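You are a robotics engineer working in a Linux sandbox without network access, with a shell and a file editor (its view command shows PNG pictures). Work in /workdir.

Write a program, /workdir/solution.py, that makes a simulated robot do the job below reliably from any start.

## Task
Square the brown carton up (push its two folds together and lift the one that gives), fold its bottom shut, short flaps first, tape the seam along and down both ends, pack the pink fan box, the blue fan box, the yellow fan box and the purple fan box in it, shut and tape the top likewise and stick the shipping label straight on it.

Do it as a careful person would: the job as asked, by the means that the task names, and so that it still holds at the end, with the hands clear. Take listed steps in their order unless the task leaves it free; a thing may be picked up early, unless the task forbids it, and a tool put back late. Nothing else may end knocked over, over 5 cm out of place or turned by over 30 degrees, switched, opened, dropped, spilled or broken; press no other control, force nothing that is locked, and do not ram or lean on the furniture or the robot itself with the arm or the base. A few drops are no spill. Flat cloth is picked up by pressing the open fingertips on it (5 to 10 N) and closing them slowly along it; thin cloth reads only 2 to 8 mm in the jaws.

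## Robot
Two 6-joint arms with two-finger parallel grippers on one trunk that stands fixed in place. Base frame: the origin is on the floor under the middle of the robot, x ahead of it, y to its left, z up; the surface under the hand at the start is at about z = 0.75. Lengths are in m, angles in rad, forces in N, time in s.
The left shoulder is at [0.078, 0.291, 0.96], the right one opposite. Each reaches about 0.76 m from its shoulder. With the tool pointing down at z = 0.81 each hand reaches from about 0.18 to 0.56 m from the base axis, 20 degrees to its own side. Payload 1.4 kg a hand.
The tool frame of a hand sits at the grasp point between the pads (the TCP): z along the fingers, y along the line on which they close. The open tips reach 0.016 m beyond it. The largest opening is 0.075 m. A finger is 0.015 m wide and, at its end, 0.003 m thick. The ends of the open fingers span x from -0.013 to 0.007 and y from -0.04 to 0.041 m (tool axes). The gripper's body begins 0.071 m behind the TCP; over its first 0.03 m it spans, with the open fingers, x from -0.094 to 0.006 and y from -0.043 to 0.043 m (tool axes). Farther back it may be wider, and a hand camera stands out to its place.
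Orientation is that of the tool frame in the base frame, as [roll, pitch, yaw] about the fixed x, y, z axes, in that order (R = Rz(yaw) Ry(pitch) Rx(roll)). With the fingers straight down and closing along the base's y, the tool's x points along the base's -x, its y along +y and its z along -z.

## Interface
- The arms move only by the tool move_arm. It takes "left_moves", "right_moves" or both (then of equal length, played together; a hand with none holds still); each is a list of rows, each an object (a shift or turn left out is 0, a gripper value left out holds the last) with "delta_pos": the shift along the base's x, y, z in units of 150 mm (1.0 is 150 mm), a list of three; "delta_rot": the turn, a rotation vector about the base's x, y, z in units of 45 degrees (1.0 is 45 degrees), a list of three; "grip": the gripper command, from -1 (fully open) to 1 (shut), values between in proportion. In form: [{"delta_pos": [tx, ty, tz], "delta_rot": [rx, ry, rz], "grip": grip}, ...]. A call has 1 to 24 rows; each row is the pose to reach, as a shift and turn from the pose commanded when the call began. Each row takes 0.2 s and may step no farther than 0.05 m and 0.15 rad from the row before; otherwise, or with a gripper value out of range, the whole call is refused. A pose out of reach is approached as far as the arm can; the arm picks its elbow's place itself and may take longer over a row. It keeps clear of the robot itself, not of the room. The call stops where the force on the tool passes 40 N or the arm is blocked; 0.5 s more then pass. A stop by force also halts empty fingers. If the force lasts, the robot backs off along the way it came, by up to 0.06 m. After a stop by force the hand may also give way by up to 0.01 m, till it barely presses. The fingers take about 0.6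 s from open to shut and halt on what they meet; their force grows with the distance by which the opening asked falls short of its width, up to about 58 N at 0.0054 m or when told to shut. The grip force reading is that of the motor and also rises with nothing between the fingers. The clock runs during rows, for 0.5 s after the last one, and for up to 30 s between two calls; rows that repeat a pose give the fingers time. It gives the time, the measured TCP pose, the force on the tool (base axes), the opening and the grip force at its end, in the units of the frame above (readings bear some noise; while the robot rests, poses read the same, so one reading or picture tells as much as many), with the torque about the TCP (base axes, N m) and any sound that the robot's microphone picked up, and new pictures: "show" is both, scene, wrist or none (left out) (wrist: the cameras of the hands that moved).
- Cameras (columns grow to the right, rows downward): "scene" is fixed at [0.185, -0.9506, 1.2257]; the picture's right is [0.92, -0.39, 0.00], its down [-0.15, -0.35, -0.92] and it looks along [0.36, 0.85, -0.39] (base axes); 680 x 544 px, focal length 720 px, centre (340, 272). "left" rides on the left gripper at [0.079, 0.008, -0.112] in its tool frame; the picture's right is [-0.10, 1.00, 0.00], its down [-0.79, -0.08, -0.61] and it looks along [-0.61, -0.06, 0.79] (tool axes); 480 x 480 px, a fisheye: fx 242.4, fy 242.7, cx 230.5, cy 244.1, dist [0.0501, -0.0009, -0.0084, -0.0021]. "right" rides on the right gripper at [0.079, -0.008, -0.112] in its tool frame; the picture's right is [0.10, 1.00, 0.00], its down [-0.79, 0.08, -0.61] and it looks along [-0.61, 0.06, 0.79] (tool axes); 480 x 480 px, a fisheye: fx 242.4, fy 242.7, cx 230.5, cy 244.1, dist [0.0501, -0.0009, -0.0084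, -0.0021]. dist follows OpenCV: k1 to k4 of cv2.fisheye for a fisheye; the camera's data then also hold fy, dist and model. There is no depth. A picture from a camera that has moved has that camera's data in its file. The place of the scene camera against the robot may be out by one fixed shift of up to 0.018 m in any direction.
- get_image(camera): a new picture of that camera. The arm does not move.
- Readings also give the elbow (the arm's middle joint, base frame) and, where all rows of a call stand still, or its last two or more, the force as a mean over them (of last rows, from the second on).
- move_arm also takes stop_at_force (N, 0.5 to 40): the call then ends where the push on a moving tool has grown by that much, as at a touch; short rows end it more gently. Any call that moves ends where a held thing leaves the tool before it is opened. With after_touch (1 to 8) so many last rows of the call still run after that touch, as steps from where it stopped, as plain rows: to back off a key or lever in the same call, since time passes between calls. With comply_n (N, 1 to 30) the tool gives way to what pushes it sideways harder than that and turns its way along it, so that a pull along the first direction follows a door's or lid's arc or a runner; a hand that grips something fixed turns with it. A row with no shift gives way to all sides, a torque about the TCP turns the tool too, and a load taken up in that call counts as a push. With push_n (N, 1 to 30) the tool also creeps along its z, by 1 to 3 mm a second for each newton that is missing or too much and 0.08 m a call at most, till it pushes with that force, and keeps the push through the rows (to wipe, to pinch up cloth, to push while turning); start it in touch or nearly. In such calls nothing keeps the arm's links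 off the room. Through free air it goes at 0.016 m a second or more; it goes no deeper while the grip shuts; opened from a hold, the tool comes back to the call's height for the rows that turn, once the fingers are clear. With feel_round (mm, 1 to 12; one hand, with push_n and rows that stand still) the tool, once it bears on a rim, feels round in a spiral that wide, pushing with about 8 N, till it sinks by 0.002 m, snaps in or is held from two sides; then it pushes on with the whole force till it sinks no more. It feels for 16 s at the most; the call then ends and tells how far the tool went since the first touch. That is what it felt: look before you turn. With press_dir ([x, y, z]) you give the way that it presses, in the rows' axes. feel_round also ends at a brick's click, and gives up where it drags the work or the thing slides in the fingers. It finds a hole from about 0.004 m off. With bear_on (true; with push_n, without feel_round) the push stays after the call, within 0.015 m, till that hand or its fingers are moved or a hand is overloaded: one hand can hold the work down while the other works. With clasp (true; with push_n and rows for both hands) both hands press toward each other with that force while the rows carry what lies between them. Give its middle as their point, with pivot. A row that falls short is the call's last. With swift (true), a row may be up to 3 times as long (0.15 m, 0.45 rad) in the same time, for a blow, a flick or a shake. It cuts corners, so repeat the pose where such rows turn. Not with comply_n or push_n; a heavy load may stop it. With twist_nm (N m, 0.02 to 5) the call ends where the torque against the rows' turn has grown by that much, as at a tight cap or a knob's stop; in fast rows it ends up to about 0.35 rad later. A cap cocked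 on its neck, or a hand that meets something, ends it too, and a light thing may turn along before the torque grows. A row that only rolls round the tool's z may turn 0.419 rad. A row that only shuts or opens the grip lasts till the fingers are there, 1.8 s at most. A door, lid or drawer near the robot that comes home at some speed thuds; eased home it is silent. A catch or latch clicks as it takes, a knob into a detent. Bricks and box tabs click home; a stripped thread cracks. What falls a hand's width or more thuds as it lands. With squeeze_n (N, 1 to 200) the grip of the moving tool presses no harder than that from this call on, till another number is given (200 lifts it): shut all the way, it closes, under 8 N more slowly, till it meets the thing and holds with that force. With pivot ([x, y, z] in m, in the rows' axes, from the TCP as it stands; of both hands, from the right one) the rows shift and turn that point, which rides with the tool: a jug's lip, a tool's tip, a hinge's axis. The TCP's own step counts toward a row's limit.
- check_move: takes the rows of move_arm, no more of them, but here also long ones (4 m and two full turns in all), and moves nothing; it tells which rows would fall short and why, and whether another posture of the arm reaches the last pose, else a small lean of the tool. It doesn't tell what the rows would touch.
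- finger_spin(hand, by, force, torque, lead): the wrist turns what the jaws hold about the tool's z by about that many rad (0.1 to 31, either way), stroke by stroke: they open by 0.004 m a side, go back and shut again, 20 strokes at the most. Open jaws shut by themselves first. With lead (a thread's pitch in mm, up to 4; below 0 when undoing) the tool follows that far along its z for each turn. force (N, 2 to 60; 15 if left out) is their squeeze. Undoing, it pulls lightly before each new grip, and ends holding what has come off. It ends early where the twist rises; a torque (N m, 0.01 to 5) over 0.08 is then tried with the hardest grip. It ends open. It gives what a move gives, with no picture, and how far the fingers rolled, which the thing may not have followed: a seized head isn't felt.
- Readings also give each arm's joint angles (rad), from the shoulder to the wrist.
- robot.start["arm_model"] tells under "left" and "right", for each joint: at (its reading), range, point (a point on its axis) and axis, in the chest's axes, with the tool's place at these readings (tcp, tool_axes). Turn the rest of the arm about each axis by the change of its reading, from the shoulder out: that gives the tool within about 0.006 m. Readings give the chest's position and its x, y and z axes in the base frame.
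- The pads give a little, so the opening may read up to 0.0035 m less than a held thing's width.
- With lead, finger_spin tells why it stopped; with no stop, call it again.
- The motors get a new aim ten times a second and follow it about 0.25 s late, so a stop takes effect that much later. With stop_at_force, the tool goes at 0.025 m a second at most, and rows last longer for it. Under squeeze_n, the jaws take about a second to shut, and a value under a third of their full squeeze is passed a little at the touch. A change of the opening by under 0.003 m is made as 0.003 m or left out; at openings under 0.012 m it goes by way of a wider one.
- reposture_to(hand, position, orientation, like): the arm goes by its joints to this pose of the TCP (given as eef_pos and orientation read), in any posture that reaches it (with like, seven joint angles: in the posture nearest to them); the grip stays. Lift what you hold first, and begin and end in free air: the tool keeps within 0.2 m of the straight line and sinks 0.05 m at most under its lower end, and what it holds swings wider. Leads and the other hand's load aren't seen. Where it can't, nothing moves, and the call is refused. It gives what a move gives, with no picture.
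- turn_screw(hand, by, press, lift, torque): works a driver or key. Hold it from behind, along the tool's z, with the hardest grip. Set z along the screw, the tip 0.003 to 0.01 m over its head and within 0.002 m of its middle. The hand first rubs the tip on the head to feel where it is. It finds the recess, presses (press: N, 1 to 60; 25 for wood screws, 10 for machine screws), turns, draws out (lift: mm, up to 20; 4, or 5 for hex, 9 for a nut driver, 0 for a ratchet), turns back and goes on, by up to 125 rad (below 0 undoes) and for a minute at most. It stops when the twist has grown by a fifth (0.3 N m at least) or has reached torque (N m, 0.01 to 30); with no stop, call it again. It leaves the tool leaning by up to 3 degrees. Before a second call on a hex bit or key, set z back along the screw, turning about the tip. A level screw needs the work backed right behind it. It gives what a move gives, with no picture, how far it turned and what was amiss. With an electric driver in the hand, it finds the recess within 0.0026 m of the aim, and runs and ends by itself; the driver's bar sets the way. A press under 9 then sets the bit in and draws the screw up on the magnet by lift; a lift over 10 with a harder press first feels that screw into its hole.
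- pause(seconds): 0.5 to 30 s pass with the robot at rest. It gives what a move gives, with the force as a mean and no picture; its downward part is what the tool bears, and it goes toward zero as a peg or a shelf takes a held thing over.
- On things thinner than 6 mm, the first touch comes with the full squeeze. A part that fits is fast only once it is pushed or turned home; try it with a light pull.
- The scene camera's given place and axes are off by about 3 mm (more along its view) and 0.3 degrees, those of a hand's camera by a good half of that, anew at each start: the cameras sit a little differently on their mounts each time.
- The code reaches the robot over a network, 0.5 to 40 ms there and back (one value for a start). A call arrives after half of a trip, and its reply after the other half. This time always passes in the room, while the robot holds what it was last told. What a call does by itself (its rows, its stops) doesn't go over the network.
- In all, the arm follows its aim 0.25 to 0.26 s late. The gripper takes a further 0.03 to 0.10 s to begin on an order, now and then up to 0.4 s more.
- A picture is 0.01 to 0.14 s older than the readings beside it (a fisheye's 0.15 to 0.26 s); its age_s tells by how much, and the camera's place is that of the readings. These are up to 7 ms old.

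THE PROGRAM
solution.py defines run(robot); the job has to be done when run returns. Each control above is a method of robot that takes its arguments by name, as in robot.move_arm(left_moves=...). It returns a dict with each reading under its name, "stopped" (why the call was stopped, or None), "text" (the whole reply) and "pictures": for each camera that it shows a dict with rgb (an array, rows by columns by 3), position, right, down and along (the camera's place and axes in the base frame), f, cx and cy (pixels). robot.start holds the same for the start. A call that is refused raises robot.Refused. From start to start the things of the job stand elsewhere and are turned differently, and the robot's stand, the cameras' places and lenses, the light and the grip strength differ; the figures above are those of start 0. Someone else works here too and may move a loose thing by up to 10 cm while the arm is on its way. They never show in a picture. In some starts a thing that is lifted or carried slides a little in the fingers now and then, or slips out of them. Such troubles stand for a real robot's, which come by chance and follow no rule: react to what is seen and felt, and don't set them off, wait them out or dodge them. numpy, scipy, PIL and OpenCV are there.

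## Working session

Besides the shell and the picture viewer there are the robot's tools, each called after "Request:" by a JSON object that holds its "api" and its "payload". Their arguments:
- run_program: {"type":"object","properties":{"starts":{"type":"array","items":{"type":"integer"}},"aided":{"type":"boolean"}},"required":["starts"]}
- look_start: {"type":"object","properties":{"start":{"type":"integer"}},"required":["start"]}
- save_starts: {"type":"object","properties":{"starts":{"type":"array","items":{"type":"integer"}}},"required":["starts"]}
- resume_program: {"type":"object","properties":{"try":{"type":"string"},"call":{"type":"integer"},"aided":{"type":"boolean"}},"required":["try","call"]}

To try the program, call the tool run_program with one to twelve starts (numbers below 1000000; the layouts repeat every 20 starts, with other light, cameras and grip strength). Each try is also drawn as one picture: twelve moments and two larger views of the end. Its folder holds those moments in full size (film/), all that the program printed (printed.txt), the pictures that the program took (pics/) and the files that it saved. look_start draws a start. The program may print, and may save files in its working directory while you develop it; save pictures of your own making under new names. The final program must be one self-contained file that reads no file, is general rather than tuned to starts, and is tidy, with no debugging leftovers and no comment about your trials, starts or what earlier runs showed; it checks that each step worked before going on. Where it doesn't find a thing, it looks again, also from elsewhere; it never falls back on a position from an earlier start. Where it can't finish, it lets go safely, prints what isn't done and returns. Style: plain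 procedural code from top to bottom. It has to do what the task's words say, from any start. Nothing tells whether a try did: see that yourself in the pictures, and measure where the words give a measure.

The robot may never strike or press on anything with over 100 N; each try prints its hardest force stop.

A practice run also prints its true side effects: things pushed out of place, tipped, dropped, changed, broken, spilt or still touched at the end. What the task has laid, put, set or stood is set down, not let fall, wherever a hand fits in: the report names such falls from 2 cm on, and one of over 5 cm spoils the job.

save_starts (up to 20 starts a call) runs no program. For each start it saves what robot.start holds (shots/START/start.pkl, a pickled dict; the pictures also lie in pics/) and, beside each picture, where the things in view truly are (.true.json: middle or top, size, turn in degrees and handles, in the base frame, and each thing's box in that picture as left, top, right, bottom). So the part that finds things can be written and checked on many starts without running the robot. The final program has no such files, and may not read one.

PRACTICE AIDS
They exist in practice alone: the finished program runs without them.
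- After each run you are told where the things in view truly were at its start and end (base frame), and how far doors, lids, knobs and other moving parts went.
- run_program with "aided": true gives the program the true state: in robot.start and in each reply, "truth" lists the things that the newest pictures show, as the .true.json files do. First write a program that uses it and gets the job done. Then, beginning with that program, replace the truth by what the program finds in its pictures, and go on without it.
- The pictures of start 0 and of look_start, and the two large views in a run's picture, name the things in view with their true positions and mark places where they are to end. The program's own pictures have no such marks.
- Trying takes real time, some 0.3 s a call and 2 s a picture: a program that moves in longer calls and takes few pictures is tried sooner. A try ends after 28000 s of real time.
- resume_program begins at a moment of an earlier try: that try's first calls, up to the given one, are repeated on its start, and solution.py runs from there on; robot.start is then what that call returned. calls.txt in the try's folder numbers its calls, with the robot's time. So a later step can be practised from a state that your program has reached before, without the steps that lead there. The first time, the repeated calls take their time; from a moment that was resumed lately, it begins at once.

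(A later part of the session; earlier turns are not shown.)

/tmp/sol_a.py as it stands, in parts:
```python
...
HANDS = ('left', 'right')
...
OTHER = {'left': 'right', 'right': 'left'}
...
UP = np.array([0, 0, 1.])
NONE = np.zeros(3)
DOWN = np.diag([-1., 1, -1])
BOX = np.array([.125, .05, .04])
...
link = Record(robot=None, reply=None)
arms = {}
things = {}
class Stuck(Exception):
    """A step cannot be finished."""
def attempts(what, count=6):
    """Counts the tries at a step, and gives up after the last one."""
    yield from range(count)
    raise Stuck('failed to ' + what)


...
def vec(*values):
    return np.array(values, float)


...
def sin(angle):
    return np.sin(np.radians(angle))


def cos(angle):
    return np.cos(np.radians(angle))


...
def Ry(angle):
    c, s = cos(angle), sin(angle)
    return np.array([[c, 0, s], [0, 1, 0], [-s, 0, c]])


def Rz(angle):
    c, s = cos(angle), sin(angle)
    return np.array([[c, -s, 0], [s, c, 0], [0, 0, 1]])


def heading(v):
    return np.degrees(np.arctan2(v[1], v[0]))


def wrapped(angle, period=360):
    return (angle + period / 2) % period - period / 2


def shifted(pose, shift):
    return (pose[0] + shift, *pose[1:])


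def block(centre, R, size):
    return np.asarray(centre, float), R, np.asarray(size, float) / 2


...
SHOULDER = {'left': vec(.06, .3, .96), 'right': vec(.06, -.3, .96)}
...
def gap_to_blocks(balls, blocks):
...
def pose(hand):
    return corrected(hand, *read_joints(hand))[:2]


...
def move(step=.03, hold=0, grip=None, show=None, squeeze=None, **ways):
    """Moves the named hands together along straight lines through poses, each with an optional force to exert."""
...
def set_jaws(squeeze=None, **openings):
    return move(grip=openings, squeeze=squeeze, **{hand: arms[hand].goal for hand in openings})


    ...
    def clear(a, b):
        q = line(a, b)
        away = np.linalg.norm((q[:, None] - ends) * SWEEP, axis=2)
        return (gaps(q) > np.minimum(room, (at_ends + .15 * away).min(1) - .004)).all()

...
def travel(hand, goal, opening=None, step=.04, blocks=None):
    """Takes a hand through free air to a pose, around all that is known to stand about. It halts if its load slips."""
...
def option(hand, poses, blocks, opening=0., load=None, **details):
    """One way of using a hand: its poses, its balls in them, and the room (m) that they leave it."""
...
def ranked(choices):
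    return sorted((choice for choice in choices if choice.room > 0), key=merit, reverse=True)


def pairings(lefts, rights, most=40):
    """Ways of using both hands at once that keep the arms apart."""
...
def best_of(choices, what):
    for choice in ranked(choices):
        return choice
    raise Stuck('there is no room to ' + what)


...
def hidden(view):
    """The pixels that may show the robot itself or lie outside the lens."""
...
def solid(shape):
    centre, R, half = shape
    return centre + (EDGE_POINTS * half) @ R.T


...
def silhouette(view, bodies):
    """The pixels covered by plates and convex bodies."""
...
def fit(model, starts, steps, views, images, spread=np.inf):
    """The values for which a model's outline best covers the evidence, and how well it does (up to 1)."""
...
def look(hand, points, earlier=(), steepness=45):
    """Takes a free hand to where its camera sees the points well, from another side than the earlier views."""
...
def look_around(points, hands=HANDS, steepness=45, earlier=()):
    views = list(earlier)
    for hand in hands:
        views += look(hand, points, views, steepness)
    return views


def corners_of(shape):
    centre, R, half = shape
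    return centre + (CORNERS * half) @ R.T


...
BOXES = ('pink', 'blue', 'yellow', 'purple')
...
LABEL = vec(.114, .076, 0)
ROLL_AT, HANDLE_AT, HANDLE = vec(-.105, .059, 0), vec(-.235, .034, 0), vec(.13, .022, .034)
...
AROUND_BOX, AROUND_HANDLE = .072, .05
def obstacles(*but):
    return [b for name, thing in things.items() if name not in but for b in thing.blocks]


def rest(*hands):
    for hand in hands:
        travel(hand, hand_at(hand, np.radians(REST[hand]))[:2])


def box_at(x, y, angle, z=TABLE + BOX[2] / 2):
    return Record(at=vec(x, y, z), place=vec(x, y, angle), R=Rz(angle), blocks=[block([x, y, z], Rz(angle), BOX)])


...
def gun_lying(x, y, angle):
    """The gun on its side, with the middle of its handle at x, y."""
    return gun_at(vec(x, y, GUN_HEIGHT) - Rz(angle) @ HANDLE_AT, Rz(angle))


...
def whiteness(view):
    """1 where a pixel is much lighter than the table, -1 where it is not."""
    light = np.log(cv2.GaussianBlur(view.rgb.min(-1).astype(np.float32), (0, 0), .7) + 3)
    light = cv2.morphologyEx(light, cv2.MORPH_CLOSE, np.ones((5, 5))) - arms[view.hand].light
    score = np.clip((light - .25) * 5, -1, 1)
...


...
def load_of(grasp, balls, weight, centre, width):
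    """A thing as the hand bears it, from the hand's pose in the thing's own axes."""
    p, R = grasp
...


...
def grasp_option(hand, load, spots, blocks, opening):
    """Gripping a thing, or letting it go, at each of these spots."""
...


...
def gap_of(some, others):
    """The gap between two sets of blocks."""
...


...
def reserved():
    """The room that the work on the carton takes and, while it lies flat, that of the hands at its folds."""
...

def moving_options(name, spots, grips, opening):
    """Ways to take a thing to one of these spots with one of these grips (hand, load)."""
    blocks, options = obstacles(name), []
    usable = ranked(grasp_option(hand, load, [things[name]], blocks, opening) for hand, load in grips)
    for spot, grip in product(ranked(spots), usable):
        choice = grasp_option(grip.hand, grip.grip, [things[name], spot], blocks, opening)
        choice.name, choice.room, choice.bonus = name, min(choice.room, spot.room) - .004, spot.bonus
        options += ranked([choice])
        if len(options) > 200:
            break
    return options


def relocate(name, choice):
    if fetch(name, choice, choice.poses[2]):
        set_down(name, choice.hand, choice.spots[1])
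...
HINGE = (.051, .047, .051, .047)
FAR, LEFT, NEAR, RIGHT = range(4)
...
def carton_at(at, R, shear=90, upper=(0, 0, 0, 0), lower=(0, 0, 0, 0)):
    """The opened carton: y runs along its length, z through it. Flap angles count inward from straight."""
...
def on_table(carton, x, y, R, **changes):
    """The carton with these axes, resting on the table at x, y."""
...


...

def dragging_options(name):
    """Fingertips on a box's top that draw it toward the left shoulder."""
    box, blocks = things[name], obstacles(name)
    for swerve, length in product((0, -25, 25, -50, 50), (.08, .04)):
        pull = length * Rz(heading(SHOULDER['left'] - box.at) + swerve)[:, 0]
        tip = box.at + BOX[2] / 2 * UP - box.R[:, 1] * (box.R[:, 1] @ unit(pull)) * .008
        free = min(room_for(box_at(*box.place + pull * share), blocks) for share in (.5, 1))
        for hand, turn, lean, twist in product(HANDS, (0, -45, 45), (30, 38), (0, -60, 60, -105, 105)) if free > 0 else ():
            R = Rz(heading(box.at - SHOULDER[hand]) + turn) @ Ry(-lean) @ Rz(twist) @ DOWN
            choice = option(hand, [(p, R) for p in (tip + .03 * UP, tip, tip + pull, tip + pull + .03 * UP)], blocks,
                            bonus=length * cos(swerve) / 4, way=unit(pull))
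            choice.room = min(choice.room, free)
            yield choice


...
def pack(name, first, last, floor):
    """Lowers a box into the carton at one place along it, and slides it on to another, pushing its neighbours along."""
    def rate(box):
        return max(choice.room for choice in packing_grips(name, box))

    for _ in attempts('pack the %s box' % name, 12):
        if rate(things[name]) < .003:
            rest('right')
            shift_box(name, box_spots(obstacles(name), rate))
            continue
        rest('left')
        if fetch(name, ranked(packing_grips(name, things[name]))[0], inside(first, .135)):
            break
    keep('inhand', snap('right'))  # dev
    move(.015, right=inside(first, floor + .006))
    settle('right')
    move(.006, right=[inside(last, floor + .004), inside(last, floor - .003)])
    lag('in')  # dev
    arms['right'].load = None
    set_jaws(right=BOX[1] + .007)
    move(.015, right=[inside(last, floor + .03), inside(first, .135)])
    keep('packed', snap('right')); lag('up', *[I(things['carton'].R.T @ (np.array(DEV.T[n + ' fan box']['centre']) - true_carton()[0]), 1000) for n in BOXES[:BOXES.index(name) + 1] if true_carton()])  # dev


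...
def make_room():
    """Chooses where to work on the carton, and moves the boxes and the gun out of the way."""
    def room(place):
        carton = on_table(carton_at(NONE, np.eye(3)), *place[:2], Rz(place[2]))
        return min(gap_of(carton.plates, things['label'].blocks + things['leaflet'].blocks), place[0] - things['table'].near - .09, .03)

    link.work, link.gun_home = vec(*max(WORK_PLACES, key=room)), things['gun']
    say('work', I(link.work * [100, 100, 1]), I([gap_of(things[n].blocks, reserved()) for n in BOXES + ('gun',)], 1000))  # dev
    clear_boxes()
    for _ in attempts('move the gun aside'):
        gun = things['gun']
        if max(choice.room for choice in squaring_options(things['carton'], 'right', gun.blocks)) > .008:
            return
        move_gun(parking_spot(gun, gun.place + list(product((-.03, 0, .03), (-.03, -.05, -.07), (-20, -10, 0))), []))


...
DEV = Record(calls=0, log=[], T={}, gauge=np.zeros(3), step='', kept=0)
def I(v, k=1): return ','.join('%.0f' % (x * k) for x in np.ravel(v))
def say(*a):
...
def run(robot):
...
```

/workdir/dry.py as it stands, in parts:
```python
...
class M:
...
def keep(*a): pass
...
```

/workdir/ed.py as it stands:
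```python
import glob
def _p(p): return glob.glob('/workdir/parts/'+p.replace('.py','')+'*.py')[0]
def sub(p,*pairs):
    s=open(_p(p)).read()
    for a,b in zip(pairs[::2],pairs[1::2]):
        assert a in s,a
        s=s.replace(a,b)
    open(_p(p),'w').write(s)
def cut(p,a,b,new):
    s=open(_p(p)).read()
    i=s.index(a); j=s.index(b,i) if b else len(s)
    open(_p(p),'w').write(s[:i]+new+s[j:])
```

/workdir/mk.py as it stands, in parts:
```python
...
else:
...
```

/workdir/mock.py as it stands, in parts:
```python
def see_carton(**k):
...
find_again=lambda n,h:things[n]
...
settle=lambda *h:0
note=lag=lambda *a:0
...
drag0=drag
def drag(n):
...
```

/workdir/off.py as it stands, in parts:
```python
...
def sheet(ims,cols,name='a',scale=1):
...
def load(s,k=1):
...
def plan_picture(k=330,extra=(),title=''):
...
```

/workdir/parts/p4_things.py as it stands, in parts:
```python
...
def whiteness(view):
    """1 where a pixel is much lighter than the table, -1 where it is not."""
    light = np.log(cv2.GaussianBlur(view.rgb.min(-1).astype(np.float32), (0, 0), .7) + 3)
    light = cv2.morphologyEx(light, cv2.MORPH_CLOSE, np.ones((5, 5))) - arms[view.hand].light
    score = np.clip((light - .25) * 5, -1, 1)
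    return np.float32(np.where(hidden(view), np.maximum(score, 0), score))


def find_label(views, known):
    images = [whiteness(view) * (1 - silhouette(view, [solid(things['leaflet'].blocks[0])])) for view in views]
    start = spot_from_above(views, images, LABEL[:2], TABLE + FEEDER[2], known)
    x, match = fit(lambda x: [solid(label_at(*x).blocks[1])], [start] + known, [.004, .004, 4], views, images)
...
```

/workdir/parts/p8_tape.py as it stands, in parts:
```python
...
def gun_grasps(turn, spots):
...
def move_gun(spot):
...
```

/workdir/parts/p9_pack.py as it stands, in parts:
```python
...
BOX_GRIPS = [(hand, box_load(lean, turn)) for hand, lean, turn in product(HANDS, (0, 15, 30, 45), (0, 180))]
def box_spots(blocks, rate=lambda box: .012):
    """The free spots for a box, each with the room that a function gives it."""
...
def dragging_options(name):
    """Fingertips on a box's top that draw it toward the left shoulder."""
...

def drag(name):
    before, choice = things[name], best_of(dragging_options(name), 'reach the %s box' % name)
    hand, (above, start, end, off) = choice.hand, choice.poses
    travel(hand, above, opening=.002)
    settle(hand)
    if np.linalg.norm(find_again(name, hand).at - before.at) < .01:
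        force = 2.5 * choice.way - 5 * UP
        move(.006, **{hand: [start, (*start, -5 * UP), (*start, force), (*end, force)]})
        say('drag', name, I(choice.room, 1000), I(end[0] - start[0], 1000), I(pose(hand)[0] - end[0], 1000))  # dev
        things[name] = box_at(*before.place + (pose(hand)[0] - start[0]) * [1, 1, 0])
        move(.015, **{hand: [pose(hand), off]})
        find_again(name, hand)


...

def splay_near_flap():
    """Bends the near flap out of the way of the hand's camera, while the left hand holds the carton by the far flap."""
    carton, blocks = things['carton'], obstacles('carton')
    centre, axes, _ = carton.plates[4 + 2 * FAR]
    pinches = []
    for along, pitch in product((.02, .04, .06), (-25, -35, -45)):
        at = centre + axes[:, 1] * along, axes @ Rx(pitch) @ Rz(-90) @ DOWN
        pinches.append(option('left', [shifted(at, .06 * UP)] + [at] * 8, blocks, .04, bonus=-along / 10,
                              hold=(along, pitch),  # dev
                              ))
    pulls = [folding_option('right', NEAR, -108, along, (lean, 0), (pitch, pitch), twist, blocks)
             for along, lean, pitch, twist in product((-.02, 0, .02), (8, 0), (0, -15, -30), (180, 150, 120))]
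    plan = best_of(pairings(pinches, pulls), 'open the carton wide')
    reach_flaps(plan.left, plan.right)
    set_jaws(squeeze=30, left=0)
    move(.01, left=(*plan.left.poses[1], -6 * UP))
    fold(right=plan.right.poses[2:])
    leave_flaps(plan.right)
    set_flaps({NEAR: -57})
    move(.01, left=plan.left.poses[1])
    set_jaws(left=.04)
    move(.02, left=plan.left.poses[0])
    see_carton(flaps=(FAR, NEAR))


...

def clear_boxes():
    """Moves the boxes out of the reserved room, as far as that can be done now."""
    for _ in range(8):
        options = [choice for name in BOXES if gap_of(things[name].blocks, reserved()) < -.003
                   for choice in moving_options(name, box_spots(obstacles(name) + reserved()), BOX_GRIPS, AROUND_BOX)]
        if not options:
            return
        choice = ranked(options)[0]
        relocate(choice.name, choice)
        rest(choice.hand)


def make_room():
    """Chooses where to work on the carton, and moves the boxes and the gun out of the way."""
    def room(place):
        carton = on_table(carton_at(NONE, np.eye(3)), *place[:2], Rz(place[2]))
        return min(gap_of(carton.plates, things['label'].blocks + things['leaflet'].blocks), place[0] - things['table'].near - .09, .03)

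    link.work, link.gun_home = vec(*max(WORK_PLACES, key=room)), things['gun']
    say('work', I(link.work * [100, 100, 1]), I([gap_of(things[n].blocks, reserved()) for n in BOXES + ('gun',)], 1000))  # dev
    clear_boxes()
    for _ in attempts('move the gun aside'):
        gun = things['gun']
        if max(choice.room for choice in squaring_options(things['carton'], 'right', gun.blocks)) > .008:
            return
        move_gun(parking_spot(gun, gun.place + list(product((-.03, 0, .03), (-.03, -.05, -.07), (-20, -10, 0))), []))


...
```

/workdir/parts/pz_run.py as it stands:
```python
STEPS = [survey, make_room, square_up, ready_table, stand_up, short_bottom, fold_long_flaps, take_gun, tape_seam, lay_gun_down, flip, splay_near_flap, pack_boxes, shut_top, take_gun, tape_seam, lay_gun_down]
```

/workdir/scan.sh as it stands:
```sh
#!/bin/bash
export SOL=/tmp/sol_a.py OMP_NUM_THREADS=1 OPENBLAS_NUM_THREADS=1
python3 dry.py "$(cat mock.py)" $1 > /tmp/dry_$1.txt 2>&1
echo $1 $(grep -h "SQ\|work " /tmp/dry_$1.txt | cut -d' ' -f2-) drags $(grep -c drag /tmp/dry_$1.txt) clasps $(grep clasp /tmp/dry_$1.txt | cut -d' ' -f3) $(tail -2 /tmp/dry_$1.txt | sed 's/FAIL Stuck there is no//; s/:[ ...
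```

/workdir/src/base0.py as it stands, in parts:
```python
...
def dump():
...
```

Request:
{"api": "resume_program", "payload": {"try": "062_start3", "call": 678, "aided": true}}

```text
start 3: the program ran to its end; ended at 1379 s after 35 calls; force stops 0; side effects: none; picture: runs/063_start3/film.png
truly, at the start (base frame, m): brown carton middle [0.302, -0.025, 0.752], turned -81.0 degrees; pink fan box middle [0.255, 0.201, 0.77], turned -3.0 degrees; brown carton inside top [0.258, -0.032, 0.838], turned -81.0 degrees; blue fan box middle [0.261, 0.283, 0.77], turned -5.0 degrees; yellow fan box middle [0.488, 0.164, 0.77], turned -15.0 degrees; purple fan box middle [0.53, 0.025, 0.77], turned -88.0 degrees; shipping label middle [0.54, -0.253, 0.825], turned -91.0 degrees; brown carton left wall middle [0.297, 0.01, 0.759], turned to 2.0 degrees (shut 90.0, open 0.0); brown carton back wall middle [0.329, -0.192, 0.762], turned to 178.0 degrees (shut 90.0, open 0.0); brown carton front top flap middle [0.395, -0.01, 0.752], turned to 0.0 degrees (shut 90.0, open 0.0); brown carton left top flap middle [0.386, 0.024, 0.759], turned to 0.0 degrees (shut 90.0, open 0.0); brown carton back top flap middle [0.421, -0.178, 0.762], turned to 0.0 degrees (shut 90.0, open 0.0); brown carton front bottom flap middle [0.209, -0.039, 0.752], turned to 0.0 degrees (shut 90.0, open 0.0); brown carton left bottom flap middle [0.208, -0.004, 0.759], turned to 0.0 degrees (shut 90.0, open 0.0); brown carton back bottom flap middle [0.236, -0.207, 0.762], turned to 0.0 degrees (shut 90.0, open 0.0); brown carton right wall middle [0.334, -0.227, 0.755], turned to 2.0 degrees (shut 90.0, open 0.0)
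truly, at the end (base frame, m): brown carton middle [0.341, -0.149, 0.802], turned 134.0 degrees; shipping label middle [0.428, -0.057, 0.855], turned -136.0 degrees; brown carton right top flap middle [0.347, -0.028, 0.849], turned to 90.5 degrees (shut 90.0, open 0.0); brown carton back top flap middle [0.43, -0.053, 0.853], turned to 90.2 degrees (shut 90.0, open 0.0); brown carton right wall middle [0.316, 0.002, 0.802], turned to 87.9 degrees (shut 90.0, open 0.0); brown carton left top flap middle [0.455, -0.143, 0.849], turned to 89.9 degrees (shut 90.0, open 0.0); brown carton front top flap middle [0.372, -0.118, 0.853], turned to 90.2 degrees (shut 90.0, open 0.0); brown carton back wall middle [0.461, -0.023, 0.802], turned to 92.1 degrees (shut 90.0, open 0.0); brown carton right bottom flap middle [0.347, -0.028, 0.755], turned to 89.7 degrees (shut 90.0, open 0.0); brown carton left wall middle [0.486, -0.173, 0.802], turned to 87.9 degrees (shut 90.0, open 0.0); brown carton front bottom flap middle [0.372, -0.118, 0.752], turned to 90.0 degrees (shut 90.0, open 0.0); label feeder middle [0.566, -0.254, 0.787], turned -91.0 degrees; carton leaflet middle [0.696, 0.054, 0.883], turned -91.0 degrees; red tape gun middle [0.317, -0.441, 0.779], turned 30.0 degrees
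truly, parts that move: brown carton left wall turns from 90 (shut) to 0 (open) degrees: 2 at the start, 2 to 87.9 on the way, 87.9 at the end; brown carton back wall turns from 90 (shut) to 0 (open) degrees: 178 at the start, 92.1 to 178 on the way, 92.1 at the end; brown carton front top flap turns from 90 (shut) to 0 (open) degrees: 0 at the start, 0 to 90.2 on the way, 90.2 at the end; brown carton left top flap turns from 90 (shut) to 0 (open) degrees: 0 at the start, 0 to 90 on the way, 89.9 at the end; brown carton back top flap turns from 90 (shut) to 0 (open) degrees: 0 at the start, 0 to 90.2 on the way, 90.2 at the end; brown carton front bottom flap turns from 90 (shut) to 0 (open) degrees: 0 at the start, 0 to 90 on the way, 90 at the end; brown carton left bottom flap turns from 90 (shut) to 0 (open) degrees: 0 at the start, 0 to 0 on the way, 0 at the end; brown carton back bottom flap turns from 90 (shut) to 0 (open) degrees: 0 at the start, 0 to 0 on the way, 0 at the end
```

```bash
cd /workdir; R=runs/063_start3; cut -c1-170 $R/dev.txt; rm -f pics/a.png; python3 mont.py a 5 0.9 $(for k in 0 1 2 3 4 5 6 7 8; do echo $R/x_${k}_s.png@220,130,520,380; done)
```

```text
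#678 == 18 exp2 t=1334
#684 press (0, 15, 90) 32
#688 0 L 432,-59,931 -136.0 22 914,948 76,114,0  tip 394,-36,946 d -0,1,-0 F -0,0,-0 j0.3
#691 1 L 431,-61,877 -137.0 22 859,895 76,114,0  tip 394,-37,892 d -1,-1,4 F 1,0,1 j0.3
#694 2 L 431,-61,867 -137.0 14 855,879 76,114,0  tip 392,-36,875 d -1,-2,1 F 1,0,-1 j0.3
#697 3 L 429,-58,863 -136.0 2 854,871 76,114,0  tip 390,-34,865 d -1,-1,1 F 1,-0,-0 j0.3
#701 4 L 429,-58,863 -136.0 4 855,871 76,114,0  tip 390,-34,865 d -1,-1,1 F -0,-0,-1 j0.3
#704 5 L 429,-58,862 -136.0 4 855,868 76,114,0  tip 390,-34,869 d -1,-1,1 F 0,-1,-1 j13.3
#707 6 L 429,-58,861 -136.0 4 855,868 76,114,0  tip 380,-23,873 d -1,-1,3 F 0,-0,0 j13.3
#710 7 L 428,-57,856 -136.0 4 855,858 76,114,0  tip 363,-4,880 d -1,-0,4 F -1,-1,0 j13.3
#713 8 L 428,-57,855 -136.0 0 855,856 76,114,0  tip 363,-4,880 d -1,0,4 F -0,-1,1 j13.3
#713 END t=1379
```

View /workdir/pics/a.png

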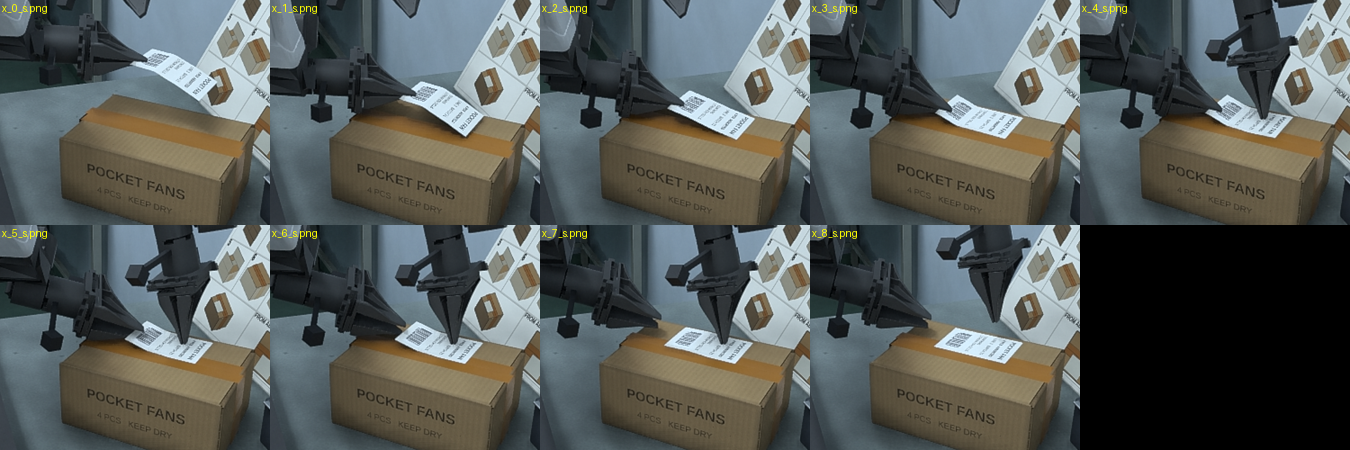

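```bash
cd /workdir; cat > parts/pa_label.py <<'E'


# ---------------------------------------------------------------- the label

PINCH = .015
DROOP = 17
LABEL_BALLS = np.array([(*(Ry(DROOP) @ [x, y, 0] - [.04, 0, 0]), .012) for x in (0, .03, .06, .09) for y in (-.03, 0, .03)])


def label_grip(at, R, slant, side, lean, back=0., up=0.):
    """Fingers above and below the near end of a label, coming in at a slant and bending that end up by a lean."""
    return at + R @ [PINCH - LABEL[0] / 2 - back, -.02 * sin(slant), up], R @ Ry(lean) @ Rz(slant) @ Ry(90) @ Rz(90 * side)


def label_plan():
    """A way to take the label that also lets the hand lay it along the seam, in the middle of a long flap."""
    label, carton, plans = things['label'], things['carton'], []
    blocks = obstacles('label') + label.blocks[:1]
    for grip in product(range(-30, 46, 15), (1, -1)):
        picks = [option('right', [label_grip(label.at, label.R, *grip, lean, back * cos(lean / 2), back * sin(lean / 2) + .002)
                                  for back in (.03, 0)], blocks, .04, lean=lean, bonus=-lean / 1000)
                 for lean in range(0, 41, 5)]
        lays = []
        for flap, way, lean in product((-1, 1), (-1, 1), range(20, 46, 5)):
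            spot = carton.at + carton.R @ [flap * .04, 0, HINGE[FAR] + .002], carton.R @ Rz(90 * way)
            steps = ((lean - 15, 0, .1), (lean - 15, -lean / 4000, .097 * sin(lean)), (lean - 8, -lean / 10000, lean / 1100),
                     (lean, 0, .008), (lean, 0, .012), (lean, .04, .02))
            lays.append(option('right', [label_grip(*spot, *grip, *step) for step in steps], blocks, .002, spot=spot, lean=lean,
                               bonus=-lean / 1000))
        plans += [Record(pick=pick, lay=lay, grip=grip, room=min(pick.room, lay.room, .004),
                         bonus=pick.bonus + lay.bonus - abs(grip[0]) / 3000)
                  for pick, lay in product(ranked(picks), ranked(lays))]
    return best_of(plans, 'handle the label')


def see_label(at, R, views):
    """How far a label that is about at this pose is turned from it, or None if there is none."""
    x, match = fit(lambda x: [solid(block(at + [x[0], x[1], 0], Rz(x[2]) @ R, LABEL))], [NONE], [.004, .004, 4],
                   views, [whiteness(view) for view in views], vec(.02, .02, 20))
    keep('label', views, (at, R)); say('label', I(x * [1000, 1000, 1]), '%.2f' % match, *[I(DEV.T['shipping label'][k], f) for k, f in (('centre', 1000), ('yaw', 1), ('tilt', 1), ('foot_top_z', 1000)) if 'shipping label' in DEV.T])  # dev
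    return x[2] if match > .5 else None


def take_label():
    """Peels the label off its feeder and brings it over the carton."""
    for _ in attempts('take the label', 4):
        rest('left')
        look('right', corners_of(things['label'].blocks[1]), (), 70)
        label, plan = find_again('label', 'right'), label_plan()
        say('plan', plan.grip, plan.pick.lean, plan.lay.lean, I(plan.lay.spot[0], 1000), I(plan.room, 1e4))  # dev
        travel('right', plan.pick.poses[0], opening=.04)
        settle('right')
        move(.008, right=plan.pick.poses[1])
        settle('right')
        set_jaws(squeeze=20, right=0)
        move(.006, right=label_grip(label.at, label.R, *plan.grip, plan.pick.lean, .01, .1))
        arms['right'].load = load_of(label_grip(NONE, np.eye(3), *plan.grip, 0), LABEL_BALLS, 0, NONE, -.001)
        travel('right', plan.lay.poses[0], step=.02)
        settle('right')
        R = plan.lay.spot[1] @ Ry(plan.lay.lean - 15 + DROOP)
        at = plan.lay.poses[0][0] - R @ label_grip(NONE, np.eye(3), *plan.grip, 0)[0]
        if see_label(at, R, look('left', corners_of(block(at, R, LABEL)), (), 55)) is not None:
            return plan.lay
        arms['right'].load = None


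def pressing_options(at, lay):
    """The left fingertips on the label, clear of the right hand that is still on it."""
    presses = []
    for turn, lean, twist in product((0, 30, 60, 90, -30), (15, 25, 35, 45), (0, 45, -45, 90, -90)):
        tip = at, Rz(heading(at - SHOULDER['left']) - turn) @ Ry(-lean) @ Rz(twist) @ DOWN
        presses.append(option('left', [shifted(tip, .04 * UP), tip, tip], obstacles('carton'), .002, bonus=-lean / 5000))
    return pairings(presses, [option('right', lay.poses[3:], [])], 100)


def stick_label():
    """Lays the label down from its far end on, and holds it there while the fingers draw out from under it."""
    see_carton()
    lay = take_label()
    at, R = link.label_spot = lay.spot
    press = best_of(pressing_options(at + R @ [.025, 0, .002], lay), 'press the label on').left
    move(.008, right=lay.poses[1])
    move(.004, right=lay.poses[2:4])
    arms['right'].load = None
    travel('left', press.poses[0], opening=.002)
    settle('left')
    move(.008, left=[press.poses[1], (*press.poses[1], -8 * UP)])
    move(grip={'right': .013}, hold=3, right=lay.poses[4])
    move(.004, right=lay.poses[5])
    move(.01, left=press.poses[1::-1])
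    rest('left')


def smooth_label():
    """Presses the whole label down with spread fingertips, and looks whether it sits straight."""
    at, R = link.label_spot
    spots = [at + R @ [x, 0, 0] for x in np.linspace(.05, -.05, 9)]
    dabs = best_of((option('right', [(spot, R @ Ry(lean) @ Rz(turn) @ DOWN) for spot in spots], obstacles('carton'), .05,
                           bonus=-abs(lean) / 1000) for lean, turn in product((0, -10, 10, -20, 20), (0, 180))),
                   'smooth the label').poses
    travel('right', shifted(dabs[0], .03 * UP), opening=.015)
    settle('right')
    for opening in (.015, .05):
        move(grip={'right': opening}, hold=2, right=shifted(dabs[0], .015 * UP))
        move(.012, right=[step for dab in dabs for step in (shifted(dab, .012 * UP), dab, (*dab, -12 * UP), (*dab, -12 * UP),
                                                            shifted(dab, .012 * UP))])
    move(right=shifted(dabs[-1], .05 * UP))
    askew = see_label(at, R, look_around(corners_of(block(at, R, LABEL)), steepness=70))
    note('labelled')  # dev
    if askew is None or abs(askew) > 8:
        raise Stuck('the label does not sit straight on the carton')
E
python3 - <<'E'
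from ed import *
sub('p4_things',"""    return np.float32(np.where(hidden(view), np.maximum(score, 0), score))


def find_label(views, known):
    images = [whiteness(view) * (1 - silhouette(view, [solid(things['leaflet'].blocks[0])])) for view in views]
""","""    score = np.where(hidden(view), np.maximum(score, 0), score)
    return np.float32(score * (1 - silhouette(view, [solid(things['leaflet'].blocks[0])])))


def find_label(views, known):
    images = [whiteness(view) for view in views]
""",'''"""1 where a pixel is much lighter than the table, -1 where it is not."""''','''"""1 where a pixel is much lighter than the table, -1 where it is not, and 0 on the leaflet."""''')
cut('p9_pack','def drag(name):','def splay_near_flap','''def drag(name, choice):
    before, hand, (above, start, end, off) = things[name], choice.hand, choice.poses
    rest(OTHER[hand])
    travel(hand, above, opening=.002)
    settle(hand)
    if np.linalg.norm(find_again(name, hand).at - before.at) < .01:
        force = 2.5 * choice.way - 5 * UP
        move(.006, **{hand: [start, (*start, -5 * UP), (*start, force), (*end, force)]})
        say('drag', name, I(choice.room, 1000), I(end[0] - start[0], 1000), I(pose(hand)[0] - end[0], 1000))  # dev
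        things[name] = box_at(*before.place + (pose(hand)[0] - start[0]) * [1, 1, 0])
        move(.015, **{hand: [pose(hand), off]})
        find_again(name, hand)


def move_box(choice):
    rest(OTHER[choice.hand])
    relocate(choice.name, choice)


def clearing_options(zones, but=None):
    """Ways to move a box out of these zones."""
    return [choice for name in BOXES if name in things and name != but and gap_of(things[name].blocks, zones) < -.003
            for choice in moving_options(name, box_spots(obstacles(name) + zones), BOX_GRIPS, AROUND_BOX)]


def shift_box(name, spots):
    """Takes a box to one of these spots. If it cannot be gripped, it is drawn nearer or a neighbour makes way."""
    options = moving_options(name, spots, BOX_GRIPS, AROUND_BOX)
    drags = [] if options else ranked(dragging_options(name))
    if drags:
        drag(name, drags[0])
    else:
        around = block(things[name].at, things[name].R, BOX + .16)
        move_box(best_of(options or clearing_options([around], name), 'reach the %s box' % name))


''')
cut('p9_pack','def clear_boxes','def make_room','''def clear_boxes():
    """Moves the boxes out of the reserved room, as far as that can be done now."""
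    for _ in range(8):
        options = clearing_options(reserved())
        if not options:
            break
        move_box(ranked(options)[0])
    rest(*HANDS)


''')
open('parts/p8_tape.py','a').write('''

def put_gun_back():
    home = link.gun_home.place
    for _ in attempts('put the gun back'):
        gun = things['gun']
        if np.linalg.norm(gun.blocks[0][0] - link.gun_home.blocks[0][0]) < .035 and abs(wrapped(gun.place[2] - home[2])) < 22:
            return
        spots = []
        for x, y, turn in product((0, -.02, .02), (0, -.02, .02), (0, -10, 10, -20, 20)):
            spot = gun_lying(*(link.gun_home.blocks[0][0] + Rz(home[2] + turn) @ (HANDLE_AT - ROLL_AT))[:2] + [x, y], home[2] + turn)
            spot.room = min(max(choice.room for choice in gun_grasps(0, [gun, spot])), gap_of(spot.blocks, obstacles('gun')), .01)
            spot.bonus = -np.hypot(x, y) / 5 - abs(turn) / 3000
            spots.append(spot)
        move_gun(best_of(spots, 'put the gun back'))
''')
sub('pz_run','take_gun, tape_seam, lay_gun_down]','take_gun, tape_seam, lay_gun_down, stick_label, smooth_label, put_gun_back]')
E
cat mock.py; cat dry.py
```

```text
def see_carton(**k):
    c=things['carton']; look_around(corners_of(block(c.at,c.R,[.18,.25,.2])),k.get('hands',HANDS),60)
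def raise_fold(h):
    f=things['carton']; P=ranked(p for p in pairings(*[squaring_options(f,hand,obstacles('carton')) for hand in HANDS]) if abs(p.left.x-p.right.x)<.02); say('SQ',I(best_of(P,'square').room,1000))
    things['carton']=on_table(carton_at(NONE,np.eye(3)),*(f.at+f.R@[0,.086,0])[:2],f.R@Ry(-90)); return True
carry0=carry_carton
def carry_carton(p):
    global span; span=lambda:np.linalg.norm(p.left.poses[1][0]-p.right.poses[1][0]); return carry0(p)
find_again=lambda n,h:things[n]
holds=lambda h,l:True
settle=lambda *h:0
note=lag=lambda *a:0
snap=lambda *h:[]
behind=lambda h:0

for n in BOXES: DEV.T[n+' fan box']={'centre':[0,0,0]}
top0=top_height
def top_height(): top0(); return .15
drag0=drag
def drag(n):
    global STIFFNESS; s=STIFFNESS; STIFFNESS=s*1e4; drag0(n); STIFFNESS=s
"""dry.py: runs solution.py on a mock robot that follows its commands exactly"""
import sys,pickle,os
import tempfile,glob,shutil; D=tempfile.mkdtemp('_start0'); os.chdir(D); open('dev.txt','w')
exec(compile(open(os.environ.get('SOL','/workdir/solution.py')).read(),'solution.py','exec'))
if len(sys.argv)>2: RESUME=glob.glob('/workdir/runs/03[67]_start'+sys.argv[2])[0].split('/')[-1]; FIRST=1
r0=pickle.load(open('/workdir/shots/0/start.pkl','rb'))
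if RESUME:
    n=pickle.load(open(f'/workdir/runs/{RESUME}/c_{FIRST}.pkl','rb'))[2]['calls']
    r0.update([r for r in pickle.load(open(f'/workdir/runs/{RESUME}/log.pkl','rb')) if 'left_eef_pos' in r and r['call']<=n+1][-1])
class M:
    start=r0; Refused=KeyError
    def move_arm(s,**a):
        r=dict(link.reply); r['stopped']=None; r['text']=''
        for h in HANDS:
            if h+'_moves' in a:
                p,R=last=arms[h].sent
                for row in a[h+'_moves']:
                    now=p+np.array(row['delta_pos'])*.15,turned(np.array(row['delta_rot'])*np.pi/4)@R
                    assert np.linalg.norm(now[0]-last[0])<=.05 and np.linalg.norm(turn_of(now[1]@last[1].T))<=.15,'row too long'
                    last=now
                r[h+'_eef_pos']=list(now[0]); r[h+'_orientation']=list(Rotation.from_matrix(now[1]).as_euler('xyz')); n=len(a[h+'_moves'])
                if 'grip' in row: r[h+'_gripper_width']=(1-row['grip'])*.0375
        r['t']+=n*.2+.5
        return r
    def pause(s,**a): return link.reply
def keep(*a): pass
if len(sys.argv)>1: exec(sys.argv[1])
run(M()); print(open('dev.txt').read())
shutil.rmtree(D)
```

```bash
cd /workdir; python3 - <<'E'
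from ed import *
sub('p9_pack',"""            rest('right')
            shift_box""","""            shift_box""")
s=open('mock.py').read().replace('def drag(n):','def drag(n,c):').replace('drag0(n)','drag0(n,c)')+'\nsee_label=lambda *a:0\n'
open('mock.py','w').write(s)
E
./mk.py 19; cp solution.py /tmp/sol_a.py; time (seq 0 19 | xargs -P2 -n1 ./scan.sh) > /tmp/scan.txt 2>&1 &
sleep 570; cat /tmp/scan.txt
```

```text
0 work 40,-16,38 -23,67,52,118,38 SQ 8 drags 1 clasps 19 29 9 9 13 #421 room to press the label on stick_label
1 work 40,-16,38 -16,6,105,70,21 SQ 11 drags 1 clasps 29 28 9 19 14 15 #462 END t=1079
3 work 39,-8,42 12,90,63,-24,-29 SQ 7 drags 0 clasps 9 26 13 9 16 #463 END t=1052
2 work 37,-16,32 -20,55,182,237,77 SQ 11 drags 1 clasps 21 30 12 11 9 10 #471 END t=1085
4 work 40,-16,38 -10,24,180,101,-15 SQ 29 drags 2 clasps 39 8 8 18 #412 room to press the label on stick_label
5 work 42,-16,40 37,102,175,59,70 SQ 33 drags 4 clasps 28 8 8 29 #447 END t=1058
7 work 40,-16,38 -5,109,135,63,45 SQ 31 drags 1 clasps 29 8 9 9 #449 END t=1029
6 work 38,-16,35 13,92,69,108,-27 SQ 18 drags 0 clasps 23 31 12 13 12 9 #451 END t=1034
8 work 40,-16,38 23,92,198,188,65 SQ 16 drags 0 clasps 18 19 6 2 17 13 #416 room to press the label on stick_label
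9 work 40,-16,38 64,26,115,237,-17 SQ 10 drags 0 clasps 15 36 9 15 14 18 #428 room to press the label on stick_label
10 work 40,-16,38 19,39,104,141,40 SQ 25 drags 2 clasps 36 8 6 12 13 #411 room to press the label on stick_label
11 work 40,-16,38 12,145,187,145,-19 SQ 8 drags 0 clasps 10 29 9 8 18 #444 END t=1036
12 work 40,-16,38 22,43,-75,72,24 SQ 13 drags 1 clasps 22 27 9 9 18 #223 room to reach the pink box pack_boxes pack shift_box
13 work 40,-16,38 -20,81,-3,103,36 SQ 22 drags 1 clasps 30 29 9 8 18 #410 room to press the label on stick_label
14 work 42,-16,40 4,89,146,65,-3 SQ 15 drags 3 clasps 32 7 11 17 #450 END t=1035
15 work 42,-16,40 -14,90,174,106,-16 SQ 30 drags 2 clasps 30 14 8 30 #449 END t=1044
16 work 37,-16,32 71,49,-12,77,-7 SQ 9 drags 0 clasps 14 9 12 14 18 18 #409 room to press the label on stick_label
17 work 40,-16,38 21,146,143,17,-26 SQ 18 drags 1 clasps 37 8 9 18 18 #458 END t=1066
18 work 42,-16,40 30,127,26,102,8 SQ 30 drags 0 clasps 34 14 8 30 #427 END t=984
```

```bash
cd /workdir; python3 - <<'E'
from ed import *
s=open('parts/pa_label.py').read()
i=s.index('def pressing_options'); j=s.index('def stick_label'); s=s[:i]+s[j:]
s=s.replace('def label_plan():','''def pressing_options(lay):
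    """The left fingertips on the far part of the label, clear of the right hand that still holds it."""
    at, presses = lay.spot[0] + lay.spot[1] @ [.025, 0, .002], []
    for turn, lean, twist in product((0, 30, 60, 90, -30), (15, 25, 35, 45), (0, 45, -45, 90, -90)):
        tip = at, Rz(heading(at - SHOULDER['left']) - turn) @ Ry(-lean) @ Rz(twist) @ DOWN
        presses.append(option('left', [shifted(tip, .04 * UP), tip, tip], obstacles('carton'), .002, bonus=-lean / 5000))
    return pairings(presses, [option('right', lay.poses[3:], [])], 100)


def label_plan():''')
s=s.replace("""    return best_of(plans, 'handle the label')
""","""    for plan in ranked(plans):
        for both in ranked(pressing_options(plan.lay)):
            plan.press = both.left
            return plan
    raise Stuck('there is no room to handle the label')
""").replace("return plan.lay\n","return plan\n").replace("""    lay = take_label()
    at, R = link.label_spot = lay.spot
    press = best_of(pressing_options(at + R @ [.025, 0, .002], lay), 'press the label on').left
""","""    plan = take_label()
    lay, press, link.label_spot = plan.lay, plan.press, plan.lay.spot
""")
open('parts/pa_label.py','w').write(s)
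s=open('dry.py').read().replace("run(M()); print","run(M()); pickle.dump((arms,things,{},{a:b for a,b in vars(link).items() if a!='robot'}),open('/tmp/end_%s.pkl'%sys.argv[2],'wb')); [shutil.copy(f,'/tmp/dry%s_%s'%(sys.argv[2],f)) for f in glob.glob('c_*.pkl')]; print")
open('dry.py','w').write(s)
E
./mk.py 19; cp solution.py /tmp/sol_a.py; echo 0 12 16 13 9 4| xargs -P2 -n1 ./scan.sh; grep -h plan /tmp/dry_*.txt | tr '\n' ';'; grep -h "down\|drag" /tmp/dry_12.txt
cat >> off.py <<'E'
def loadp(p):
    a,t,D,x=pickle.load(open(p,'rb')); arms.update(a); things.clear(); things.update(t); vars(link).update(x)
E
python3 - <<'E'
from off import *
load(12); a=plan_picture(400); loadp('/tmp/end_12.pkl'); sheet([a,plan_picture(400)],2)
E
```

```text
12 work 40,-16,38 22,43,-75,72,24 SQ 13 drags 1 clasps 22 27 9 9 18 #223 room to reach the pink box pack_boxes pack shift_box
0 work 40,-16,38 -23,67,52,118,38 SQ 8 drags 1 clasps 19 29 9 9 13 #458 END t=1071
16 work 37,-16,32 71,49,-12,77,-7 SQ 9 drags 0 clasps 14 9 12 14 18 18 #400 room to handle the label stick_label take_label label_plan
13 work 40,-16,38 -20,81,-3,103,36 SQ 22 drags 1 clasps 30 29 9 8 18 #446 END t=1049
9 work 40,-16,38 64,26,115,237,-17 SQ 10 drags 0 clasps 15 36 9 15 14 18 #464 END t=1056
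4 work 40,-16,38 -10,24,180,101,-15 SQ 29 drags 2 clasps 39 8 8 18 #448 END t=1033
#413 plan (30, -1) 20 20 431,-135,856 20;#415 plan (45, -1) 10 25 431,-135,856 3;#404 plan (15, -1) 25 20 431,-135,856 22;#396 plan (30, -1) 25 20 431,-135,856 2;#403 plan (15, -1) 10 25 369,-185,856 28;#406 plan (15, -1) 15 20 390,-186,856 2;#403 plan (45, -1) 20 25 450,-134,856 14;#400 FAIL Stuck there is no room to handle the label stick_label:2014 take_label:1993 label_plan:1977;#409 plan (30, -1) 5 20 431,-135,856 20;#383 plan (15, -1) 35 20 390,-186,856 17;#399 plan (15, -1) 15 20 431,-135,856 22;#426 plan (45, -1) 10 25 404,-138,856 14;#418 plan (30, -1) 25 20 419,-53,856 20;#404 plan (15, -1) 20 25 369,-185,856 28;#402 plan (30, -1) 0 20 450,-134,856 20;#414 plan (30, -1) 10 20 417,-136,856 20;#401 plan (30, -1) 5 20 431,-135,856 20;#409 plan (15, -1) 20 20 431,-135,856 22;#420 plan (15, -1) 35 25 369,-185,856 27;#55 down yellow 520,100,30 -0,3,2 -1,1,-2
#149 == 9 lay_gun_down t=337
#156 down gun 276,-587,24 13,-0,14 -1,1,-2
#222 drag pink 12 -38,-12,0 -4,-1,-2
```

View /workdir/pics/a.png

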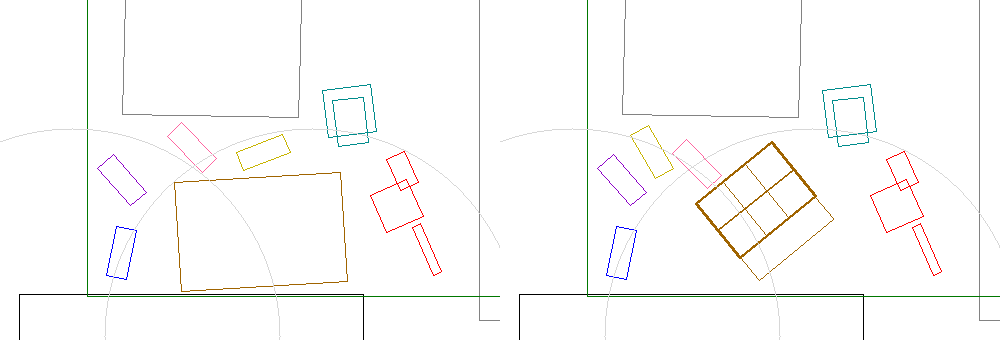

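```bash
cd /workdir; python3 - <<'E'
from off import *
loadp('/tmp/dry12_c_12.pkl'); c=things['carton']; print(c.at,c.R,c.upper,c.lower)
b=things['pink']; print(b.place,[ (n,gap_of(box_at(*b.place+[-.038,-.012,0]).blocks,t.blocks)) for n,t in things.items() if n=='carton'])
for ch in ranked(dragging_options('pink'))[:3]: print(ch.hand,ch.room,ch.poses[1][0],ch.poses[2][0])
loadp('/tmp/end_16.pkl'); sheet([plan_picture(400)],1)
label,carton=things['label'],things['carton']
for grip in product(range(-30, 46, 15), (1, -1)):
    print(grip,I([option('right', [label_grip(label.at, label.R, *grip, lean, back * cos(lean / 2), back * sin(lean / 2) + .002) for back in (.03, 0)], obstacles('label') + label.blocks[:1], .04).room for lean in range(0,61,10)],1000))
E
```

```text
[ 0.4   -0.16   0.803] [[ 0.777 -0.629 -0.   ]
 [ 0.629  0.777  0.   ]
 [ 0.    -0.     1.   ]] [0, 0, -57, 0] [90, 90, 90, 90]
[ 0.532 -0.    44.25 ] [('carton', np.float64(0.012429794665686823))]
left 0.012289367859903465 [ 0.535 -0.003  0.79 ] [ 0.496 -0.015  0.79 ]
left 0.012289367859903465 [ 0.535 -0.003  0.79 ] [ 0.496 -0.015  0.79 ]
left 0.012289367859903465 [ 0.535 -0.003  0.79 ] [ 0.496 -0.015  0.79 ]
(-30, 1) -51,-15,-20,-11,-1,9,10
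(-30, -1) -60,-27,-7,6,15,10,6
(-15, 1) -33,-9,-1,9,13,14,11
(-15, -1) -57,-17,7,9,4,-2,-6
(0, 1) -10,-10,0,8,12,15,13
(0, -1) -44,-6,1,-7,-17,-22,-23
(15, 1) -24,-11,-2,4,11,14,10
(15, -1) -24,-10,-30,-45,-50,-50,-47
(30, 1) -265,-12,-4,3,-2,-21,-43
(30, -1) -317,-136,-122,-111,-100,-89,-78
(45, 1) -263,-123,-104,-97,-99,-107,-119
(45, -1) -267,-106,-72,-107,-133,-134,-115
```

View /workdir/pics/a.png

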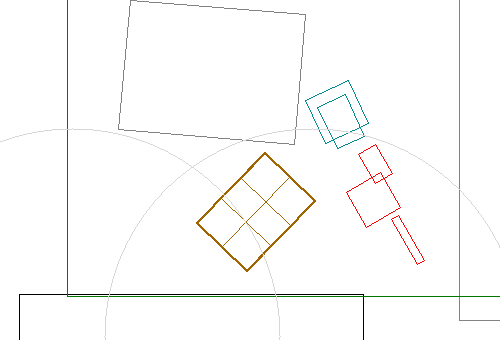

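```bash
cd /workdir; python3 - <<'E'
from ed import *
sub('pz_run','stick_label, smooth_label, put_gun_back]','put_gun_back, stick_label, smooth_label]')
sub('pa_label','range(-30, 46, 15), (1, -1)','range(-45, 46, 15), (1, -1)','for lean in range(0, 41, 5)','for lean in range(0, 51, 5)','range(20, 46, 5)','range(20, 51, 5)')
s=open('parts/p4_things.py').read(); i=s.index('def moving_options'); j=s.index('def relocate'); open('parts/p4_things.py','w').write(s[:i]+s[j:])
sub('p9_pack','def dragging_options','''def box_grasps(box, blocks):
    return ranked(grasp_option(hand, load, [box], blocks, AROUND_BOX) for hand, load in BOX_GRIPS)


def moving_options(name, spots, later=()):
    """Ways to take a box to one of these spots, where it can be gripped again with some later blocks standing by."""
    blocks, options = obstacles(name), []
    for spot, grasp in product(ranked(spots), box_grasps(things[name], blocks)):
        choice = grasp_option(grasp.hand, grasp.grip, [things[name], spot], blocks, AROUND_BOX)
        if choice.room > 0:
            choice.name, choice.bonus = name, spot.bonus
            choice.room = min(choice.room, spot.room, gap_to_blocks(choice.balls[2:], later).min() - .015) - .004
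        options += ranked([choice])
        if len(options) > 200:
            break
    return options


def dragging_options''','moving_options(name, spots, BOX_GRIPS, AROUND_BOX)','moving_options(name, spots)')
cut('p9_pack','def clearing_options','def shift_box','')
sub('p9_pack','''        around = block(things[name].at, things[name].R, BOX + .16)
        move_box(best_of(options or clearing_options([around], name), 'reach the %s box' % name))
''','''        zone = [block(things[name].at, things[name].R, BOX + .16)]
        for other in () if options else BOXES[BOXES.index(name) + 1:]:
            if gap_of(things[other].blocks, zone) < 0:
                options += moving_options(other, box_spots(obstacles(other) + zone))
        move_box(best_of(options, 'reach the %s box' % name))
''')
cut('p9_pack','def clear_boxes','    link.work, link','''def carton_at_work(place):
    return on_table(carton_at(NONE, np.eye(3), lower=[90] * 4), *place[:2], Rz(place[2]))


def clear_boxes():
    """Moves the boxes that lie in the reserved room or would be shut in behind the carton, as far as that can be done now."""
    walls = carton_at_work(link.work).blocks
    for _ in range(8):
        options = []
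        for name in BOXES:
            gap = gap_of(things[name].blocks, reserved())
            if gap < -.003 or gap < .04 and not box_grasps(things[name], obstacles(name, 'carton') + walls):
                options += moving_options(name, box_spots(obstacles(name) + reserved()), walls)
        if not options:
            break
        move_box(ranked(options)[0])
    rest(*HANDS)


def make_room():
    """Chooses where to work on the carton, and moves the boxes and the gun out of the way."""
    def room(place):
        fixed = things['label'].blocks + things['leaflet'].blocks
        return min(gap_of(carton_at_work(place).blocks, fixed), place[0] - things['table'].near - .09, .03)

''')
E
./mk.py 19; cp solution.py /tmp/sol_a.py; (echo 12 16 0 1 2 3 4 5 6 7 8 9 10 11 13 14 15 17 18 19 | xargs -P2 -n1 ./scan.sh) > /tmp/scan.txt 2>&1 &
sleep 200; cat /tmp/scan.txt
```

```text
12 work 40,-16,38 22,43,-75,72,24 SQ 13 drags 0 clasps 10 #74 room to turn the carton stand_up to_work turn_carton
16 work 37,-16,32 71,49,-12,77,-7 SQ 9 drags 0 clasps 14 9 12 14 18 18 #411 room to handle the label stick_label take_label label_plan
0 work 40,-16,38 -23,67,52,118,38 SQ 8 drags 1 clasps 19 29 9 9 13 #458 END t=1065
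1 work 40,-16,38 -16,6,105,70,21 SQ 1 drags 0 clasps 29 37 9 9 15 15 #449 END t=1043
2 work 37,-16,32 -20,55,182,237,77 SQ 11 drags 1 clasps 21 30 12 11 9 10 #471 END t=1085
3 work 39,-8,42 12,90,63,-24,-29 SQ 7 drags 0 clasps 9 26 13 9 16 #464 END t=1055
4 work 40,-16,38 -10,24,180,101,-15 SQ 29 drags 2 clasps 39 8 8 18 #448 END t=1034
5 work 42,-16,40 37,102,175,59,70 SQ 33 drags 4 clasps 28 8 8 29 #447 END t=1057
6 work 38,-16,35 13,92,69,108,-27 SQ 18 drags 0 clasps 23 31 12 13 12 9 #451 END t=1034
```

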